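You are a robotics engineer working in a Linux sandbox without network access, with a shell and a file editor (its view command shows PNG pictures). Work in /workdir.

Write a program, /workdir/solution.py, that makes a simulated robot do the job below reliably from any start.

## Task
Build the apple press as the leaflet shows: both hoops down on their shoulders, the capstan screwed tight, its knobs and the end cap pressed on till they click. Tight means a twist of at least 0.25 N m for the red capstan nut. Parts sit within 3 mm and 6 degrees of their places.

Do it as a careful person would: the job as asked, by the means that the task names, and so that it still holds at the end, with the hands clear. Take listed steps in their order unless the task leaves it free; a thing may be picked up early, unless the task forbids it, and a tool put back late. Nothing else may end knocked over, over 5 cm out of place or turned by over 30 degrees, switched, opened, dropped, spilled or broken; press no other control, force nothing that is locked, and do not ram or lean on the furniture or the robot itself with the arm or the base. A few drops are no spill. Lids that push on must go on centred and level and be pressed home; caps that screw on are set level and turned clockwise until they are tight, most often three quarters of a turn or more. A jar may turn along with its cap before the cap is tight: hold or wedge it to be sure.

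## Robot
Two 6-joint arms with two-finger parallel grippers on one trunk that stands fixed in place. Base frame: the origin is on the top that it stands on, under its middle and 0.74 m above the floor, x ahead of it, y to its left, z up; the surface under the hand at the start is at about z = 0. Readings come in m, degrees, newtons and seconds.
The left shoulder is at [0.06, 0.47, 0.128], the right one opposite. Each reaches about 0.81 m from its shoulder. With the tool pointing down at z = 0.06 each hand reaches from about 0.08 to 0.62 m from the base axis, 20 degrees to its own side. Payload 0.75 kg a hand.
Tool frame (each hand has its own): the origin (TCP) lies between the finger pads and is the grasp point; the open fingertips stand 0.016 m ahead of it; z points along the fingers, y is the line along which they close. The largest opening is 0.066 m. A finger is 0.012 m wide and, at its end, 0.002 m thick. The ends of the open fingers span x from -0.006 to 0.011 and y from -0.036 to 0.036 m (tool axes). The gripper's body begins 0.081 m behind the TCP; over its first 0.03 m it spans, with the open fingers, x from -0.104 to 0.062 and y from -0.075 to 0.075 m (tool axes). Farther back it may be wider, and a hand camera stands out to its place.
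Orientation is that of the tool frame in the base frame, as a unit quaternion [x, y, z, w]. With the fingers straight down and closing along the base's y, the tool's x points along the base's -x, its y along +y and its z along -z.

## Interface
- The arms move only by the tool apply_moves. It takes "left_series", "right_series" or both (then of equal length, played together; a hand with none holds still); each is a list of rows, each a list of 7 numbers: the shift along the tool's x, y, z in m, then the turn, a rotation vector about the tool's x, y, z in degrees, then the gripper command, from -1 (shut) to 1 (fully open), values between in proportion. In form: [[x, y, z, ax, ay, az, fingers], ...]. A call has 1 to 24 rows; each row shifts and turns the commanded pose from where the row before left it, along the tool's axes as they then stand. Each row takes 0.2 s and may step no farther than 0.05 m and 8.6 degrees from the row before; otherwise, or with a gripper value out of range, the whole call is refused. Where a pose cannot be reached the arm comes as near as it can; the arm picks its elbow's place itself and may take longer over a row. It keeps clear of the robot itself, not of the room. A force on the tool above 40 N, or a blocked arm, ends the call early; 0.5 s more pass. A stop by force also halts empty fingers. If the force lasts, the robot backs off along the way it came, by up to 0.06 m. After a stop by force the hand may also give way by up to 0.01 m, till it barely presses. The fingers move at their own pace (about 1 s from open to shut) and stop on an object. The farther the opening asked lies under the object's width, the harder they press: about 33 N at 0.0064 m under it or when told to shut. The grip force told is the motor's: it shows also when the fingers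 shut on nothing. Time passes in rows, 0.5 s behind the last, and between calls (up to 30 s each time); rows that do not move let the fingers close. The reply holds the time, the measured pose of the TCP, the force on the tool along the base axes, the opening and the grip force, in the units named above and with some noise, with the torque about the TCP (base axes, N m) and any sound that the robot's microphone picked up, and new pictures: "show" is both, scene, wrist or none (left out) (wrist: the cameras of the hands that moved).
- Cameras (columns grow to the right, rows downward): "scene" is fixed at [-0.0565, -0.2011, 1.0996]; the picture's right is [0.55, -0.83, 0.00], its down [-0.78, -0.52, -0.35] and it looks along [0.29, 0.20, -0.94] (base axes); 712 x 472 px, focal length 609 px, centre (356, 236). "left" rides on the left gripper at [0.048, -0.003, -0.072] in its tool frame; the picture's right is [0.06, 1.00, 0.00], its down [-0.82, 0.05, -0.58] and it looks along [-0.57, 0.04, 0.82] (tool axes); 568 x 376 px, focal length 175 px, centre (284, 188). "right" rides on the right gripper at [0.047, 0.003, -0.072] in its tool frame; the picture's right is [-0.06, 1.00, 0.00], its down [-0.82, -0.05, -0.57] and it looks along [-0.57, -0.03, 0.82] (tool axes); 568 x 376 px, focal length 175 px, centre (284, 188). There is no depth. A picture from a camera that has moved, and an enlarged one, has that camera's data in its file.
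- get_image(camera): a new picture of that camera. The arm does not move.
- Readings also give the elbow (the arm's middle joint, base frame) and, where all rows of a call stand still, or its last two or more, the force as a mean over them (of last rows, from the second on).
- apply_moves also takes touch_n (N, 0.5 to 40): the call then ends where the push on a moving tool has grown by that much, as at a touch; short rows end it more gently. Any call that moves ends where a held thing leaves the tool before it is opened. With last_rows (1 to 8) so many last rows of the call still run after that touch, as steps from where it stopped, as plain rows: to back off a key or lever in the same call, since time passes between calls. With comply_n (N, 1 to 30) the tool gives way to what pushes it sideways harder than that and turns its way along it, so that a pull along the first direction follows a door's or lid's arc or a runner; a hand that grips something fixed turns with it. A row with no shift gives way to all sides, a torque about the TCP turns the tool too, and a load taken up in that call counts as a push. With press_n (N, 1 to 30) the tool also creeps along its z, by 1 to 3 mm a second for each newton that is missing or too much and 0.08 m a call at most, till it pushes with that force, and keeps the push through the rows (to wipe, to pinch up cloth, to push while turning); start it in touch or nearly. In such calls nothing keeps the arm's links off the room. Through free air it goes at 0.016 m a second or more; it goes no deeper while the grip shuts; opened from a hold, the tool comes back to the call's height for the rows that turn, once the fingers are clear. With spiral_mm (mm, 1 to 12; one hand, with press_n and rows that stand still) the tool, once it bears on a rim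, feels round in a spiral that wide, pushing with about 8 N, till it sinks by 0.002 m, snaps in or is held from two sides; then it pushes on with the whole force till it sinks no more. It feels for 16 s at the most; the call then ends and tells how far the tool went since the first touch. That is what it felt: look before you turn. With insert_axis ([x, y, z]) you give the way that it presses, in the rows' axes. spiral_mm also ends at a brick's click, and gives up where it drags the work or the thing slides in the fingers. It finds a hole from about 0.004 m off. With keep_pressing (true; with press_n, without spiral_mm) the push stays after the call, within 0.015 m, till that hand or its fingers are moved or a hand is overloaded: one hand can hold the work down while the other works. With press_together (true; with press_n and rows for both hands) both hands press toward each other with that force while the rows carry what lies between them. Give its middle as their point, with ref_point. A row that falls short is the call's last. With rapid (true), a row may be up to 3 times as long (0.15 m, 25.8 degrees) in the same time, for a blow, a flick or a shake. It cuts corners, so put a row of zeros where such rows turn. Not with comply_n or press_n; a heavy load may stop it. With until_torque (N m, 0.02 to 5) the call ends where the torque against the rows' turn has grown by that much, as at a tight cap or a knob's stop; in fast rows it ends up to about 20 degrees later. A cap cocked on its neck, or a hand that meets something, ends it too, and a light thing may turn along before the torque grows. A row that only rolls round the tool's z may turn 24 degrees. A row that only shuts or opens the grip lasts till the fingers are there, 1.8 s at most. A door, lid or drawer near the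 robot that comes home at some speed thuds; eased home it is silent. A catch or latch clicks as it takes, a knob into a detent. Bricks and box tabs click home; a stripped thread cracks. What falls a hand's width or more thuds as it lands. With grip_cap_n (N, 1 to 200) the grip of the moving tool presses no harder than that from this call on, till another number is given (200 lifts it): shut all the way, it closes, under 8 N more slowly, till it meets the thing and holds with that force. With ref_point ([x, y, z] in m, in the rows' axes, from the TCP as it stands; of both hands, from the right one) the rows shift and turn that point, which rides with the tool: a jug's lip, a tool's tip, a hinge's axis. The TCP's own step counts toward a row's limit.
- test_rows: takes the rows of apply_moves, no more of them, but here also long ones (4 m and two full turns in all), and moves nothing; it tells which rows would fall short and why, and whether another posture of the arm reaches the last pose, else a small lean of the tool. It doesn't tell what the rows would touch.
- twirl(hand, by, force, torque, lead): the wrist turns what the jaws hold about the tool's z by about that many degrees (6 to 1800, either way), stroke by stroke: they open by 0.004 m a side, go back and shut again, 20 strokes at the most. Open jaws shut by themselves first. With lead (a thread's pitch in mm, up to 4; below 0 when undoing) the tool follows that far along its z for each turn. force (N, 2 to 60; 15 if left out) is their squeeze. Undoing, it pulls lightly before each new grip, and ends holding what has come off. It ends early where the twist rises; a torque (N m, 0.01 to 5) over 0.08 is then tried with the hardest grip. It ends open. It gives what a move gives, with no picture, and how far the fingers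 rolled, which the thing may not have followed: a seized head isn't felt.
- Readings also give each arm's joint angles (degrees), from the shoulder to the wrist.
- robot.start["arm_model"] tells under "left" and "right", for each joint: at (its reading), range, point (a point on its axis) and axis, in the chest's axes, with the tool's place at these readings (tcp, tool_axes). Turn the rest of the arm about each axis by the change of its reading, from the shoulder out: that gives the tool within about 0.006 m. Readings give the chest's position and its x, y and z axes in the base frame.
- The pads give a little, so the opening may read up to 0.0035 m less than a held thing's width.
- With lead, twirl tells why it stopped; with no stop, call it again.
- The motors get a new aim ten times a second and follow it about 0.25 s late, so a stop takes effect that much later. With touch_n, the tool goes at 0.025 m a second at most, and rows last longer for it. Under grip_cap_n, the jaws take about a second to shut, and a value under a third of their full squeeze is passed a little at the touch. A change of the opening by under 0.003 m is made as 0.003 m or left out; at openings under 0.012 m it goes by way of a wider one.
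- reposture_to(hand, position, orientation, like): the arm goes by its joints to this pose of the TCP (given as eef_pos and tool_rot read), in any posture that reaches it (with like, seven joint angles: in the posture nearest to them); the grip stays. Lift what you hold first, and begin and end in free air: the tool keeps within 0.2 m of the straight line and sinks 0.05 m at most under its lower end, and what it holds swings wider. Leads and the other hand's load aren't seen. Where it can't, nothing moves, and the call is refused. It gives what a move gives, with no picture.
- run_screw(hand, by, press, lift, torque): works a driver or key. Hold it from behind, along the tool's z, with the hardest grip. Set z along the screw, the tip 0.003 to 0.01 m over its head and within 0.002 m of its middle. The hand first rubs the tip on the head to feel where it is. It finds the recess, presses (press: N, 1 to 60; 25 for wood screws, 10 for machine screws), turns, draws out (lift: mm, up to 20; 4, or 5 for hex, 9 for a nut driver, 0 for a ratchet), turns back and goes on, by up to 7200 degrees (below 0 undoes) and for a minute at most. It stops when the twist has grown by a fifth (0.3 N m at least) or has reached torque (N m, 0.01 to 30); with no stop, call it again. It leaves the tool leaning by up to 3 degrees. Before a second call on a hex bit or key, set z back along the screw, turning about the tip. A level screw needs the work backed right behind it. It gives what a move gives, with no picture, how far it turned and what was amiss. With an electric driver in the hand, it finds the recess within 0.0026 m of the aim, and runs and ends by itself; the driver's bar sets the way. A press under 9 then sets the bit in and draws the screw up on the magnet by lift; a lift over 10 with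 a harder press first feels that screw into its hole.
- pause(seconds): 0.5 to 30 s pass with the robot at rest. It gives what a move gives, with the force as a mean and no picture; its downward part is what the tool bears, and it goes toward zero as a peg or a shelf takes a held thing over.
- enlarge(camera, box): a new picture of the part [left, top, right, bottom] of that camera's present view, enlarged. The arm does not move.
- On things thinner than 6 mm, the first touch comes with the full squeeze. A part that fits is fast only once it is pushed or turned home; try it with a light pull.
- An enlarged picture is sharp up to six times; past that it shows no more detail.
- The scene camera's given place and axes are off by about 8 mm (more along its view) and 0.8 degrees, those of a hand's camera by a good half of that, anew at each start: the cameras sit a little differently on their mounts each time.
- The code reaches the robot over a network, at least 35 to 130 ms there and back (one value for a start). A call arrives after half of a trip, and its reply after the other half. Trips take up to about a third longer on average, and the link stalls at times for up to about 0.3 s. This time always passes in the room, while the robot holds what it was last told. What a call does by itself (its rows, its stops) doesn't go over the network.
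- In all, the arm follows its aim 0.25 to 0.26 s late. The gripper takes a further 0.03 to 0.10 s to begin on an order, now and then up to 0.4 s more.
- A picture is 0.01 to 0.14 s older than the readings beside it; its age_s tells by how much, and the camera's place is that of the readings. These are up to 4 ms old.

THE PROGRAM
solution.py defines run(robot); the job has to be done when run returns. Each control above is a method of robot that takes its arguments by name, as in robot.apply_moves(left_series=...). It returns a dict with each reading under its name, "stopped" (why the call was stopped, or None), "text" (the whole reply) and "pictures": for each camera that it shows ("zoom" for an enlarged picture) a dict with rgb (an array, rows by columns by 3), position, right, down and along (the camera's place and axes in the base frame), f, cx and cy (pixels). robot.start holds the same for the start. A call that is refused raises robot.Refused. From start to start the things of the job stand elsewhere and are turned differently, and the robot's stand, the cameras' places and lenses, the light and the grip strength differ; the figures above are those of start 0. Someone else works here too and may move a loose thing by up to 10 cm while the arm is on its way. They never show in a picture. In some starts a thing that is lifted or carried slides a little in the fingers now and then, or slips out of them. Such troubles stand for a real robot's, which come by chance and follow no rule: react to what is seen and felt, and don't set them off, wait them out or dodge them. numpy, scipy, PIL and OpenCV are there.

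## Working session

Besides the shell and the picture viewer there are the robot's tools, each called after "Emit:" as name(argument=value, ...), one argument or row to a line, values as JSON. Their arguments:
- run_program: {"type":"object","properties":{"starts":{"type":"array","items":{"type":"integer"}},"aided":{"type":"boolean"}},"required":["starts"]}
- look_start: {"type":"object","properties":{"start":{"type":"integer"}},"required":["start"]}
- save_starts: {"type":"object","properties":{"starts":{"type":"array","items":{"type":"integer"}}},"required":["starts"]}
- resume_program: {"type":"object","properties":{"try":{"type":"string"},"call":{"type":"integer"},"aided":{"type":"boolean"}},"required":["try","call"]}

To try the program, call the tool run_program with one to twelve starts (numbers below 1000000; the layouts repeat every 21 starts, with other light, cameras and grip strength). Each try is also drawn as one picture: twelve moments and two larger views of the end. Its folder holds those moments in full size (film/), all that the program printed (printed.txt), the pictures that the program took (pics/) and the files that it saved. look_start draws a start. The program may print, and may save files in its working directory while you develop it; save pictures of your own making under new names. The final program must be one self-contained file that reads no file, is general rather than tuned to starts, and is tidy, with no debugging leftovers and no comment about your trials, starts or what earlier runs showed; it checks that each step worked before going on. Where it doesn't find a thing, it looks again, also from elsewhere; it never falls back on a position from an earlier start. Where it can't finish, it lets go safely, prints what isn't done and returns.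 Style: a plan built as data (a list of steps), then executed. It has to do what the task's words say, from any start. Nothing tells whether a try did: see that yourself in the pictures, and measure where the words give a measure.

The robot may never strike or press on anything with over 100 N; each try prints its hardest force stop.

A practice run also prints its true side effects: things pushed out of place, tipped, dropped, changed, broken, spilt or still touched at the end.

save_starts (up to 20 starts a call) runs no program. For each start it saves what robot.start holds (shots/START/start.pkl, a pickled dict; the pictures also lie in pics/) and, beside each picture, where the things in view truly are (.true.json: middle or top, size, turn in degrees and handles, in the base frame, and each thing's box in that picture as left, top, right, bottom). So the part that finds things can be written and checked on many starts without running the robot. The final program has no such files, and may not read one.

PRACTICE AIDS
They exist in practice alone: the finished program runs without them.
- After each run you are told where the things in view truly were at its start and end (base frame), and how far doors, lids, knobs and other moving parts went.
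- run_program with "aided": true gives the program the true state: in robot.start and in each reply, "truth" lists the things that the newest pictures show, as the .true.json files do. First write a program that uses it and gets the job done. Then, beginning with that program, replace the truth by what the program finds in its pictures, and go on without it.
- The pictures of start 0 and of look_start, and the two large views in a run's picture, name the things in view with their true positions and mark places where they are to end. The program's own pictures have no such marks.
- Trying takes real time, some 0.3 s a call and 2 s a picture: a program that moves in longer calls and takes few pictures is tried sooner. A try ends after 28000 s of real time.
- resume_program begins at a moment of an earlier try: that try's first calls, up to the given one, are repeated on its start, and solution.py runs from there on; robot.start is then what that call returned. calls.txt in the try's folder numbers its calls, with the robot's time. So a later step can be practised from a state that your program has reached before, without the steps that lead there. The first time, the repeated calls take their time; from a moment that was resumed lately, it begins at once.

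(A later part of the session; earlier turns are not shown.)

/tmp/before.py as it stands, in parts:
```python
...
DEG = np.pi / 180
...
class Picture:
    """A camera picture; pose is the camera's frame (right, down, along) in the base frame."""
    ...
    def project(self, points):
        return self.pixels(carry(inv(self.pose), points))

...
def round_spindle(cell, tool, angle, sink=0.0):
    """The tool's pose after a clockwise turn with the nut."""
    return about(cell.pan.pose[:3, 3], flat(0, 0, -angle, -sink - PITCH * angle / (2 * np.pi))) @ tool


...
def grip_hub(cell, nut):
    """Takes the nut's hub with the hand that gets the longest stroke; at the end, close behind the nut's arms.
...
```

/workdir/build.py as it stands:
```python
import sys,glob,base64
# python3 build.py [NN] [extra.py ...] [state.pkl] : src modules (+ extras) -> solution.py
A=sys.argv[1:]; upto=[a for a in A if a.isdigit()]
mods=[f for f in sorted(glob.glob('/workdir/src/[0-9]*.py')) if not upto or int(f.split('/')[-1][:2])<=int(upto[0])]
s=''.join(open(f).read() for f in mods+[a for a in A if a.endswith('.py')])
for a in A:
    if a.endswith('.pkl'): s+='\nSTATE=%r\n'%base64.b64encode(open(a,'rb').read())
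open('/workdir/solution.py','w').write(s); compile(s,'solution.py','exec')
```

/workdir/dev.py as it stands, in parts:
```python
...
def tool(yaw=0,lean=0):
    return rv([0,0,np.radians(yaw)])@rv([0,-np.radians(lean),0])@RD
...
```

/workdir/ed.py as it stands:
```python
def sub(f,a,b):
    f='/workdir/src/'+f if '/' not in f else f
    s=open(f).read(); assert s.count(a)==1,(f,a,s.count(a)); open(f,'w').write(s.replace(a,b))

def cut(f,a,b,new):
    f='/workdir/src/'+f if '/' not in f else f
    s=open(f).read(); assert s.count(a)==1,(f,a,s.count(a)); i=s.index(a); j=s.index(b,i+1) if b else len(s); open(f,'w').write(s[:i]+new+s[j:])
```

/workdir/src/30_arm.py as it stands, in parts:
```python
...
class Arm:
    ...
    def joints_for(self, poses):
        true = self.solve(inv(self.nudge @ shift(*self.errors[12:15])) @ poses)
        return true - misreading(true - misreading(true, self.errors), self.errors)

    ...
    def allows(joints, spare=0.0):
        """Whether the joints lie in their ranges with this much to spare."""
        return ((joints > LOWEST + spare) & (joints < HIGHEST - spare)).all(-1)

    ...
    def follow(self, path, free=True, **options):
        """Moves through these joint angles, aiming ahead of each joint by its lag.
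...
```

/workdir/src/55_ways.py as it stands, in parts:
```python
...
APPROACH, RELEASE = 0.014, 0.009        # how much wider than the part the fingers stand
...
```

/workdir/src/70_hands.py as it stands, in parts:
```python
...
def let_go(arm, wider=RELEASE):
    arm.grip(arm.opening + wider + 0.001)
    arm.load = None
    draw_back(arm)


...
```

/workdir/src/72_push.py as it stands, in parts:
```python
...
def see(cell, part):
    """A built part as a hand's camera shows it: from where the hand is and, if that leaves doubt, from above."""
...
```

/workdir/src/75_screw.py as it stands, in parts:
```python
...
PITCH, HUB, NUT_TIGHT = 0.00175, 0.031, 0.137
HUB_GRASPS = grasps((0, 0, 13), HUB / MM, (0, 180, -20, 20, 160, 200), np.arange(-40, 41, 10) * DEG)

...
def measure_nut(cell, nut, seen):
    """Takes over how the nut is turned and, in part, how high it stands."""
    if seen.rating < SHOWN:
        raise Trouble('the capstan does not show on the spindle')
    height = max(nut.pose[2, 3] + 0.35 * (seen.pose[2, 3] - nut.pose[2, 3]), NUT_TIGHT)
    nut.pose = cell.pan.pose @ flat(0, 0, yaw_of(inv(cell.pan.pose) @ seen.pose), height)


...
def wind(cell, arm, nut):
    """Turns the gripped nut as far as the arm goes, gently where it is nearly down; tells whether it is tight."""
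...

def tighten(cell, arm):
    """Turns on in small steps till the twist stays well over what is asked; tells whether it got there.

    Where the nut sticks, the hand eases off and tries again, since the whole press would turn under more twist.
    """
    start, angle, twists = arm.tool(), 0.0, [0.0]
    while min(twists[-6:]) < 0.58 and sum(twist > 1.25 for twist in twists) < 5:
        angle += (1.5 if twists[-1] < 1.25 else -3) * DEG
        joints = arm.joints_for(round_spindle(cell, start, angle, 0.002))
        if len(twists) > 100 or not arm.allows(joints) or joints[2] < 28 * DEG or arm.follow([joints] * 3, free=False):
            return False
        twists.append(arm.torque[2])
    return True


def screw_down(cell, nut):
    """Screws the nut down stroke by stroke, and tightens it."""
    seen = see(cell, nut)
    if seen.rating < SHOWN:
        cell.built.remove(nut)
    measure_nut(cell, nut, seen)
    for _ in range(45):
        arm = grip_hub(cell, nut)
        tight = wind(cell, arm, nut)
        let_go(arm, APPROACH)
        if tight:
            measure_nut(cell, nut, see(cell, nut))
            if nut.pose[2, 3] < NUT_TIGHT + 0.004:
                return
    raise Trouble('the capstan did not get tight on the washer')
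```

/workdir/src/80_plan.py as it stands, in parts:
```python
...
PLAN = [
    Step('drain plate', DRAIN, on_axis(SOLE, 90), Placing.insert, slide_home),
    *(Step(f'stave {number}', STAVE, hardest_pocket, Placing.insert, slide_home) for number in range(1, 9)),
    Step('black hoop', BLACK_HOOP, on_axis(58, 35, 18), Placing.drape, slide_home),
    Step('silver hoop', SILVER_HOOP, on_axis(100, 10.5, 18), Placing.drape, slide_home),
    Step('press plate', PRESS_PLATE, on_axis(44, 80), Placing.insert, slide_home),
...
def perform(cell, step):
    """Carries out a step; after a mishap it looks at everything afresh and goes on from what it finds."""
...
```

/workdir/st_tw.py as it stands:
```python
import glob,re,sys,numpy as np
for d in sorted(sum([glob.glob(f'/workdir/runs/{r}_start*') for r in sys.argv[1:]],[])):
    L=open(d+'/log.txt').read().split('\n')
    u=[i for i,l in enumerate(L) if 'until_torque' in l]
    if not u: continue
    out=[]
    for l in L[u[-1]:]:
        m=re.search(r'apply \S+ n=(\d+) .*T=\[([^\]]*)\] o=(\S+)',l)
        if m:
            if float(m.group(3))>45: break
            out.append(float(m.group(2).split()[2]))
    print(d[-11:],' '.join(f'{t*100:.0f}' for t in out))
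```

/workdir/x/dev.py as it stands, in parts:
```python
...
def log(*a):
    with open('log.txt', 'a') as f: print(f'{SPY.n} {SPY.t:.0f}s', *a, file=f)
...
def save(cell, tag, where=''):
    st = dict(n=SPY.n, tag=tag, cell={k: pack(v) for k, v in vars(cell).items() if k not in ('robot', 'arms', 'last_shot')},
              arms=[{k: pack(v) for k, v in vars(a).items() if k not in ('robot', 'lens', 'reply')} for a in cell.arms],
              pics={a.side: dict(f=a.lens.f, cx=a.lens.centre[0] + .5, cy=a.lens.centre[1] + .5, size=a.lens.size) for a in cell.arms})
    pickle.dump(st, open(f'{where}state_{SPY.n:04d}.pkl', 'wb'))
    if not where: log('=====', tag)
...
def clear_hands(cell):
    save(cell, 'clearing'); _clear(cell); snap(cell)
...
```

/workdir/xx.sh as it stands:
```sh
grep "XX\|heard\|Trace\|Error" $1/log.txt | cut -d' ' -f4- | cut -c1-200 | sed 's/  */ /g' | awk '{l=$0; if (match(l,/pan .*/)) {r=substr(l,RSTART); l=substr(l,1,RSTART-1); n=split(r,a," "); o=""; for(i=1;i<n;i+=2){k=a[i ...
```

```bash
cd /workdir; for r in 042 043 044 045 047; do grep "examine capstan" runs/${r}_start21/log.txt | tail -1 | cut -c1-170; done; bash xx.sh runs/045_start21 | tail -22; echo; bash xx.sh runs/042_start21 | head -20 | cut -c1-250
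```

```text
802 1403s examine capstan 0.61 moved [ 0.02 -0.12 -0.8 ][  1.55  -0.42 -13.14] at [  0.07  -0.1  136.48][ 1.6  -0.1  10.35]
729 1325s examine capstan 0.50 moved [-0.4  -0.62  0.45][-0.08  0.98 -0.63] at [ -0.12  -0.73 137.45][-0.28  0.95 23.22]
819 1382s examine capstan 0.53 moved [-0.3   1.08  0.47][ 0.24 -0.46 53.49] at [ -0.4   -1.05 138.15][  -0.71   -0.11 -162.99]
913 1423s examine capstan 0.56 moved [-0.28  0.9   1.12][ 0.45 -2.09 49.58] at [ -0.31  -0.89 138.63][  -3.02    0.33 -166.91]
s pan 262.5 143.5214816831862 pan -89 nut | 8 7.9 Tz 0.09 Fz 4 o 31.5  pan -89 nut -44 | 16 15.7 Tz 0.07 Fz 4 o 31.5  | 
24 23.7 Tz 0.09 Fz 3 o 31.5  | 32 32.1 Tz 0.09 Fz 4 o 31.5  | 40 40.1 Tz 0.13 Fz 1 o 31.5  nut -76 | 
48 48.1 Tz 0.12 Fz 10 o 31.5  | 56 56.1 Tz 0.13 Fz 2 o 31.5  | 64 63.9 Tz 0.10 Fz 0 o 31.5  | 
66 66.1 Tz 0.11 Fz -0 o 31.5  nut -102 | 68 67.9 Tz 0.11 Fz 0 o 31.5  | 70 70.1 Tz 0.10 Fz -0 o 31.5  | 
72 72.0 Tz 0.12 Fz 0 o 31.5  | 74 74.1 Tz 0.10 Fz 0 o 31.5  nut -110 | 76 76.2 Tz 0.11 Fz 5 o 31.5  | 
78 78.0 Tz 0.12 Fz 0 o 31.5  | 80 79.9 Tz 0.14 Fz 0 o 31.5  | 82 82.0 Tz 0.12 Fz 0 o 31.5  nut -118 | 
84 84.0 Tz 0.14 Fz 3 o 31.5  | 86 86.1 Tz 0.15 Fz -2 o 31.5  | 88 87.8 Tz 0.20 Fz -1 o 31.5  | 
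90 89.9 Tz 0.23 Fz 5 o 31.5  nut -126 | 92 91.9 Tz 0.16 Fz -0 o 31.5  | 94 94.1 Tz 0.24 Fz 3 o 31.5  | 
96 95.8 Tz 0.30 Fz 7 o 31.5  | 98 97.7 Tz 0.30 Fz 5 o 31.5  nut -133 | 100 99.8 Tz 0.32 Fz 1 o 31.5  | 
102 101.6 Tz 0.39 Fz 1 o 31.5  | 104 103.6 Tz 0.37 Fz 0 o 31.5  | 106 105.7 Tz 0.27 Fz -0 o 31.5  nut -139 | 
108 107.8 Tz 0.29 Fz 2 o 31.4  | 110 110.0 Tz 0.25 Fz 4 o 31.4  | 112 112.1 Tz 0.19 Fz -0 o 31.2  | 
114 113.9 Tz 0.18 Fz 6 o 31.1  | 116 116.6 Tz 0.02 Fz 8 o 30.7  | 118 118.5 Tz 0.10 Fz 9 o 30.2  | 
120 120.2 Tz 0.09 Fz 2 o 30.1  | 122 121.8 Tz 0.34 Fz 3 o 30.1  | 124 123.6 Tz 0.42 Fz 7 o 30.1  nut -140 | 
126 125.6 Tz 0.45 Fz 10 o 30.1  nut -141 | 128 127.6 Tz 0.50 Fz 6 o 30.1  nut -143 | 130 129.8 Tz 0.52 Fz 9 o 30.1  nut -144 | 
132 131.1 Tz 0.56 Fz 5 o 30.1  nut -145 | 134 133.5 Tz 0.64 Fz 3 o 30.2  nut -146 | 136 135.5 Tz 0.55 Fz 10 o 30.4  nut -147 | 
138 137.8 Tz 0.56 Fz 3 o 30.7  | 140 139.3 Tz 0.56 Fz 2 o 30.7  | 142 141.5 Tz 0.54 Fz 0 o 30.8  | 
144 143.9 Tz 0.49 Fz -4 o 30.9  | 146 145.7 Tz 0.48 Fz -3 o 30.9  | 148 148.5 Tz 0.10 Fz 2 o 30.4  | 
150 150.6 Tz 0.15 Fz 0 o 30.1  | 152 151.9 Tz 0.58 Fz 0 o 30.0  | 154 153.6 Tz 0.68 Fz -10 o 30.0  nut -149 | 
156 155.6 Tz 0.81 Fz -3 o 30.0  nut -151 | 158 157.4 Tz 0.89 Fz 2 o 30.0  nut -153 | 160 159.2 Tz 0.95 Fz -5 o 30.0  nut -154 | 
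162 160.7 Tz 1.06 Fz -5 o 30.1  nut -155 | 164 162.6 Tz 1.14 Fz 2 o 30.2  nut -157 | 166 164.5 Tz 1.28 Fz 0 o 30.7  nut -158 | 
168 166.2 Tz 1.35 Fz 2 o 30.8  nut -159 | 170 168.2 Tz 1.38 Fz 5 o 31.2  nut -160 | 172 169.9 Tz 1.40 Fz 1 o 31.6  nut -161 | 
174 172.1 Tz 1.56 Fz 5 o 32.1  nut -162 | 176 173.9 Tz 1.64 Fz 5 o 32.8  nut -163 |  | 

truth [{'name': 'red press pan', 'centre': [0.336, -0.022, 0.086], 'size': [0.184, 0.205, 0.172], 'yaw': -89.0, 'tilt': 0, 'foot_top_z': [0.0, 0.172]}, {'name': 'red capstan nut', 'centre': [0.347, -0 | s pan 307.5 [('red press p', -89.0), ('red caps
4.0 2.9 Tz 0.62 o 30.2  | 6.0 4.6 Tz 0.76 o 30.5  | 6.8 5.6 Tz 0.63 o 30.7  | 
8.8 7.6 Tz 0.65 o 30.8  | 10.8 9.8 Tz 0.61 o 30.9 [('red press p', -89.0), ('red capstan', -156.0)] | 12.8 11.9 Tz 0.65 o 31.1  | 
14.8 13.8 Tz 0.60 o 31.2  | 16.8 16.1 Tz 0.53 o 31.4  | 18.8 18.3 Tz 0.50 o 31.4  | 
20.8 21.0 Tz 0.16 o 30.8 [('red press p', -89.0), ('red capstan', -156.0)] | 22.8 22.6 Tz 0.19 o 30.7  | 24.8 24.0 Tz 0.73 o 30.5  | 
25.5 24.4 Tz 0.88 o 30.5  | 26.2 25.1 Tz 1.14 o 30.7  | 27.0 25.7 Tz 1.13 o 30.7 [('red press p', -90.0), ('red capstan', -158.0)] | 
27.8 26.3 Tz 1.11 o 30.7  | 28.5 27.0 Tz 1.18 o 30.7  | 29.3 27.7 Tz 1.26 o 30.7  | 
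30.0 28.3 Tz 1.30 o 30.7  | 30.8 28.9 Tz 1.32 o 30.7 [('red press p', -90.0), ('red capstan', -161.0)] | 31.5 29.4 Tz 1.38 o 30.7  | 
32.2 30.2 Tz 1.44 o 30.7  | 33.0 30.5 Tz 1.44 o 30.7  | 33.7 33.1 Tz 0.71 o 31.1 [('red press p', -90.0), ('red capstan', -163.0)] | 
34.5 34.1 Tz 0.62 o 31.1 [('red press p', -90.0), ('red capstan', -163.0)] | 35.2 34.5 Tz 0.62 o 31.1  | 36.0 35.3 Tz 0.51 o 31.1  | 
36.7 36.2 Tz 0.56 o 31.1  | 37.5 36.9 Tz 0.54 o 30.9  | 38.2 37.9 Tz 0.51 o 30.9 [('red press p', -90.0), ('red capstan', -163.0)] | 
39.0 38.3 Tz 0.50 o 30.9  | 39.7 39.2 Tz 0.44 o 30.8  | 40.5 40.2 Tz 0.46 o 30.7  | 
41.2 40.6 Tz 0.44 o 30.7  | 42.0 41.5 Tz 0.41 o 30.5 [('red press p', -90.0), ('red capstan', -163.0)] | 42.7 42.1 Tz 0.37 o 30.4  | 
43.5 42.8 Tz 0.47 o 30.4  | 44.2 43.3 Tz 0.58 o 30.2  | 45.0 43.6 Tz 0.65 o 30.2  | 
45.7 44.1 Tz 1.12 o 30.4 [('red press p', -90.0), ('red capstan', -163.0)] | 46.5 44.3 Tz 1.17 o 30.4  | 47.2 44.7 Tz 1.44 o 30.4  | 
48.0 45.1 Tz 1.62 o 30.4  | 48.7 45.7 Tz 1.58 o 30.7  | 49.5 46.6 Tz 1.69 o 30.7 [('red press p', -90.0), ('red capstan', -165.0)] | 
50.2 47.0 Tz 1.67 o 30.7  | 51.0 47.6 Tz 1.78 o 30.7  | 51.7 48.3 Tz 1.82 o 30.7  | 
52.5 49.0 Tz 1.82 o 30.8  | 53.2 50.0 Tz 1.82 o 30.8 [('red press p', -91.0), ('red capstan', -168.0)] | 54.0 50.7 Tz 1.80 o 30.9  | 
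[('red press p', -91.0), ('red capstan', -169.0)] | 
```

```bash
cd /workdir && cat > x/e50.py <<'E'

def truth_z(cell):
    c = cell.where
    r = cell.robot.enlarge(camera='scene', box=[c[0] - 12, c[1] - 8, c[0] + 12, c[1] + 8])
    return ' '.join(f"{t['yaw']:.0f} {t['centre'][2]} {t['foot_top_z']}" for t in r.get('truth', []) if 'capstan' in t['name'])
def experiment(cell):
    nut = cell.built[-1]
    pic = Picture(cell.robot.get_image(camera='scene')['pictures']['scene']); pic.pose = pic.told @ cell.askew
    cell.where = pic.project(nut.middle).tolist(); log('XX', truth_z(cell))
    arm = grip_hub(cell, nut); start = arm.tool(); log('XX', truth_z(cell))
    for angle in np.r_[-40:-1:8, 0:40:4, 40:90:10][5:] * DEG:
        arm.follow([arm.joints_for(round_spindle(cell, start, angle, 0.002))] * 3, free=False)
        log('XX', f'{angle / DEG:.0f} Tz {arm.torque[2]:.2f}', truth_z(cell))
    for angle in np.r_[70:-60:-8] * DEG:
        joints = arm.joints_for(round_spindle(cell, start, angle, 0.002))
        if not arm.allows(joints): break
        arm.follow([joints] * 3, free=False)
        log('XX', f'{angle / DEG:.0f} Tz {arm.torque[2]:.2f}', truth_z(cell))
    let_go(arm, APPROACH)
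E
python3 build.py x/dev.py x/e50.py runs/040_start21/rec/state_0706.pkl && echo ok
```

```text
ok
```

Emit:
resume_program(
  try="040_start21",
  call=705,
  aided=true,
)

```text
start 21: the program ran to its end; ended at 1345 s after 77 calls; force stops 0; side effects: none; picture: runs/051_start21/film.png
truly, at the start (base frame, m): red press pan middle [0.336, -0.022, 0.086], turned -89.0 degrees; oak stave middle [0.291, 0.377, 0.049], turned -13.0 degrees; oak stave middle [0.496, 0.287, 0.049], turned 32.0 degrees; oak stave middle [0.088, 0.23, 0.049], turned -15.0 degrees; oak stave middle [0.067, 0.296, 0.049], turned -106.0 degrees; oak stave middle [0.506, 0.059, 0.049], turned -46.0 degrees; oak stave middle [0.443, 0.222, 0.049], turned 20.0 degrees; oak stave middle [0.437, 0.367, 0.049], turned -173.0 degrees; oak stave middle [0.089, 0.177, 0.049], turned 21.0 degrees; steel drain plate middle [0.392, -0.188, 0.009], turned -73.0 degrees; black hoop middle [0.193, -0.344, 0.009], turned -8.0 degrees; silver hoop middle [0.601, 0.279, 0.007], turned 2.0 degrees; wooden press plate middle [0.164, 0.034, 0.014], turned -90.0 degrees; round beech block middle [0.399, 0.153, 0.014], turned -130.0 degrees; round beech block middle [0.52, 0.153, 0.014], turned 174.0 degrees; brass thrust washer middle [0.316, -0.402, 0.005], turned -103.0 degrees
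truly, at the end (base frame, m): red press pan middle [0.336, -0.022, 0.086], turned -89.0 degrees; oak stave middle [0.386, -0.06, 0.075], turned -135.0 degrees; oak stave middle [0.402, -0.021, 0.075], turned -90.0 degrees; oak stave middle [0.291, -0.022, 0.075], turned 91.0 degrees; oak stave middle [0.386, 0.018, 0.075], turned -44.0 degrees; oak stave middle [0.346, 0.033, 0.075], turned 1.0 degrees; oak stave middle [0.308, -0.061, 0.075], turned 137.0 degrees; oak stave middle [0.307, 0.017, 0.075], turned 46.0 degrees; oak stave middle [0.347, -0.077, 0.075], turned -179.0 degrees; black hoop middle [0.347, -0.021, 0.067], turned -53.0 degrees; silver hoop middle [0.346, -0.021, 0.107], turned 18.0 degrees; wooden press plate middle [0.347, -0.021, 0.058], turned -118.0 degrees; round beech block middle [0.347, -0.022, 0.114], turned -160.0 degrees; round beech block middle [0.347, -0.022, 0.086], turned 126.0 degrees; brass thrust washer middle [0.346, -0.021, 0.133], turned -133.0 degrees; red capstan nut middle [0.347, -0.022, 0.154], turned 21.0 degrees
```

```bash
cd /workdir && d=$(ls -d runs/05[1-9]_start21 | tail -1); grep "XX\|heard\|Trace\|Error" $d/log.txt | cut -d' ' -f4- | cut -c1-170 | paste - -
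```

```text
	
0 Tz -0.02 	4 Tz 0.13 
8 Tz 0.07 	12 Tz 0.09 
16 Tz 0.13 	20 Tz 0.08 
24 Tz 0.06 	28 Tz 0.12 
32 Tz 0.13 	36 Tz 0.10 
40 Tz 0.11 	50 Tz 0.13 
60 Tz 0.10 	70 Tz 0.15 
80 Tz 0.15 	70 Tz -0.05 
62 Tz -0.10 	54 Tz -0.10 
46 Tz -0.11 	38 Tz -0.09 
30 Tz -0.11 	22 Tz -0.12 
14 Tz -0.09 	6 Tz -0.11 
-2 Tz -0.13 	-10 Tz -0.11 
-18 Tz -0.10 	-26 Tz -0.11 
-34 Tz -0.10 	-42 Tz -0.14 
-50 Tz -0.15 	-58 Tz -0.11 
```

```bash
cd /workdir && python3 - <<'E'
from ed import sub, cut
cut('src/75_screw.py','def tighten(cell, arm):','def screw_down(cell, nut):','''def tighten(cell, arm):
    """Turns on in small steps to a twist just short of turning the whole press; tells whether it got there."""
    start, twists = arm.tool(), []
    while all(sum(twist > level for twist in twists) < count for level, count in TIGHT_READINGS):
        joints = arm.joints_for(round_spindle(cell, start, 1.5 * DEG * (len(twists) + 1), 0.002))
        if len(twists) > 100 or not arm.allows(joints) or joints[2] < 28 * DEG or arm.follow([joints] * 3, free=False):
            return max(twists, default=0) > 1.35
        twists.append(arm.torque[2])
    return True


''')
sub('src/75_screw.py',"HUB_GRASPS = ","TIGHT_READINGS = ((1.65, 1), (1.35, 4), (0.8, 16))      # enough: a twist in N m that is read so many times\nHUB_GRASPS = ")
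E
sed -n 1,10p src/75_screw.py; sed -n '/^def tighten/,/^def screw_down/p' src/75_screw.py
cat > x/e51.py <<'E'

def experiment(cell):
    nut = cell.built[-1]
    for _ in range(5):
        arm = grip_hub(cell, nut); tight = wind(cell, arm, nut); let_go(arm, APPROACH)
        if tight: break
    measure_nut(cell, nut, see(cell, nut)); save(cell, 'capstan done')
    for step in PLAN[16:]: perform(cell, step)
    clear_hands(cell)
E
python3 build.py x/dev.py x/e51.py runs/040_start21/rec/state_0706.pkl && echo ok
```

```text
# ---------------------------------------------------------------- the capstan

STROKE = np.arange(0, 331, 7.5) * DEG
PITCH, HUB, NUT_TIGHT = 0.00175, 0.031, 0.137
TIGHT_READINGS = ((1.65, 1), (1.35, 4), (0.8, 16))      # enough: a twist in N m that is read so many times
HUB_GRASPS = grasps((0, 0, 13), HUB / MM, (0, 180, -20, 20, 160, 200), np.arange(-40, 41, 10) * DEG)


def tighten(cell, arm):
    """Turns on in small steps to a twist just short of turning the whole press; tells whether it got there."""
    start, twists = arm.tool(), []
    while all(sum(twist > level for twist in twists) < count for level, count in TIGHT_READINGS):
        joints = arm.joints_for(round_spindle(cell, start, 1.5 * DEG * (len(twists) + 1), 0.002))
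        if len(twists) > 100 or not arm.allows(joints) or joints[2] < 28 * DEG or arm.follow([joints] * 3, free=False):
            return max(twists, default=0) > 1.35
        twists.append(arm.torque[2])
    return True


def screw_down(cell, nut):
ok
```

Emit:
resume_program(
  try="040_start21",
  call=705,
)

```text
start 21: the program ran to its end; ended at 1554 s after 160 calls; force stops 0; side effects: none; picture: runs/052_start21/film.png
truly, at the start (base frame, m): red press pan middle [0.336, -0.022, 0.086], turned -89.0 degrees; oak stave middle [0.291, 0.377, 0.049], turned -13.0 degrees; oak stave middle [0.496, 0.287, 0.049], turned 32.0 degrees; oak stave middle [0.088, 0.23, 0.049], turned -15.0 degrees; oak stave middle [0.067, 0.296, 0.049], turned -106.0 degrees; oak stave middle [0.506, 0.059, 0.049], turned -46.0 degrees; oak stave middle [0.443, 0.222, 0.049], turned 20.0 degrees; oak stave middle [0.437, 0.367, 0.049], turned -173.0 degrees; oak stave middle [0.089, 0.177, 0.049], turned 21.0 degrees; steel drain plate middle [0.392, -0.188, 0.009], turned -73.0 degrees; black hoop middle [0.193, -0.344, 0.009], turned -8.0 degrees; silver hoop middle [0.601, 0.279, 0.007], turned 2.0 degrees; wooden press plate middle [0.164, 0.034, 0.014], turned -90.0 degrees; round beech block middle [0.399, 0.153, 0.014], turned -130.0 degrees; round beech block middle [0.52, 0.153, 0.014], turned 174.0 degrees; brass thrust washer middle [0.316, -0.402, 0.005], turned -103.0 degrees
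truly, at the end (base frame, m): red press pan middle [0.336, -0.022, 0.086], turned -90.0 degrees; oak stave middle [0.385, -0.062, 0.075], turned -136.0 degrees; oak stave middle [0.402, -0.023, 0.075], turned -91.0 degrees; oak stave middle [0.291, -0.022, 0.075], turned 90.0 degrees; oak stave middle [0.386, 0.017, 0.075], turned -45.0 degrees; oak stave middle [0.347, 0.033, 0.075], turned 0.0 degrees; oak stave middle [0.307, -0.061, 0.075], turned 136.0 degrees; oak stave middle [0.307, 0.017, 0.075], turned 45.0 degrees; oak stave middle [0.346, -0.077, 0.075], turned 180.0 degrees; black hoop middle [0.347, -0.022, 0.067], turned -54.0 degrees; silver hoop middle [0.346, -0.021, 0.107], turned 17.0 degrees; wooden press plate middle [0.346, -0.022, 0.058], turned -120.0 degrees; round beech block middle [0.346, -0.022, 0.114], turned -162.0 degrees; round beech block middle [0.347, -0.022, 0.086], turned 124.0 degrees; brass thrust washer middle [0.346, -0.022, 0.132], turned -135.0 degrees; red capstan nut middle [0.346, -0.022, 0.153], turned -164.0 degrees
```

```bash
cd /workdir && d=$(ls -d runs/05[1-9]_start21 | tail -1); echo $d; python3 st_tw.py $(basename $d | cut -c1-3); grep "examine capstan\|PRINT\|heard\|sight pan" $d/log.txt | cut -c1-190
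```

```text
runs/052_start21
052_start21 -13 63 60 62 54 59 50 45 55 51 47 10 11 22 67 67 83 89 89 103 112 121 127 134 141 148 141 142 53
709 1293s sight pan 0.67 tool moved [-0.01 -0.33 -1.26] [ 0.55  0.51 -0.02] thing [0.01 0.24] 0.2
709 1293s examine capstan 0.59 moved [-0.8   0.93 -0.7 ][ 0.03 -0.    0.14] at [  0.09  -1.22 137.12][  0.01   0.03 143.43]
748 1350s sight pan 0.63 tool moved [0.12 0.96 0.46] [-0.22 -0.22  0.03] thing [-0.07 -0.67] -0.3
748 1350s examine capstan 0.54 moved [ 0.58 -0.71  0.5 ][-0.46  1.11 44.23] at [  0.17  -0.9  137.25][-0.17  1.16 16.11]
773 1400s sight pan 0.60 tool moved [0.01 0.14 0.98] [-0.34  0.17  0.01] thing [-0.06 -0.65] -0.4
776 1406s sight pan 0.67 tool moved [-0.36 -0.29 -0.75] [ 0.51  0.23 -0.06] thing [0.23 0.26] 0.4
783 1417s   apply l n=6  p=[299.6 -29.3 207. ] F=[ 2.09 -4.29 16.44] T=[ 0.14 -0.08  0.  ] o=5.5 heard: snap
808 1460s sight pan 0.58 tool moved [0.16 0.36 0.86] [ 0.09 -0.04 -0.  ] thing [-0.72 -1.64] -0.3
811 1466s sight pan 0.59 tool moved [-0.41 -0.81 -0.94] [0.31 0.17 0.04] thing [0.26 0.47] -0.2
820 1478s   apply l n=6  p=[398.6  -0.5 207.7] F=[ 3.06 -4.07 16.75] T=[0.1  0.   0.05] o=6.7 heard: snap
838 1512s sight pan 0.64 tool moved [ 0.27  0.06 -0.2 ] [ 0.34  0.25 -0.03] thing [-0.38  0.01] 0.6
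841 1516s sight pan 0.61 tool moved [-0.    0.   -0.03] [0.01 0.01 0.  ] thing [ 0.   -0.01] -0.0
849 1529s sight pan 0.62 tool moved [ 0.02 -0.09  0.11] [0.04 0.09 0.02] thing [-0.08  0.22] -0.8
852 1533s sight pan 0.60 tool moved [ 0.16 -0.25 -0.2 ] [0.5  0.25 0.04] thing [-0.11  0.11] -0.3
859 1544s   apply r n=6  p=[348.3 -16.9 197.8] F=[ 1.82  2.26 15.84] T=[-0.09  0.15  0.04] o=5.5 heard: snap
```

```bash
cd /workdir && python3 build.py && cp solution.py old/final_053.py && python3 lint.py | tail -5; python3 build.py x/dev.py
```

```text
unused local hardest_pocket kind
2259 lines; longest [129, 129, 129, 129, 130, 130, 130, 130] 0
```

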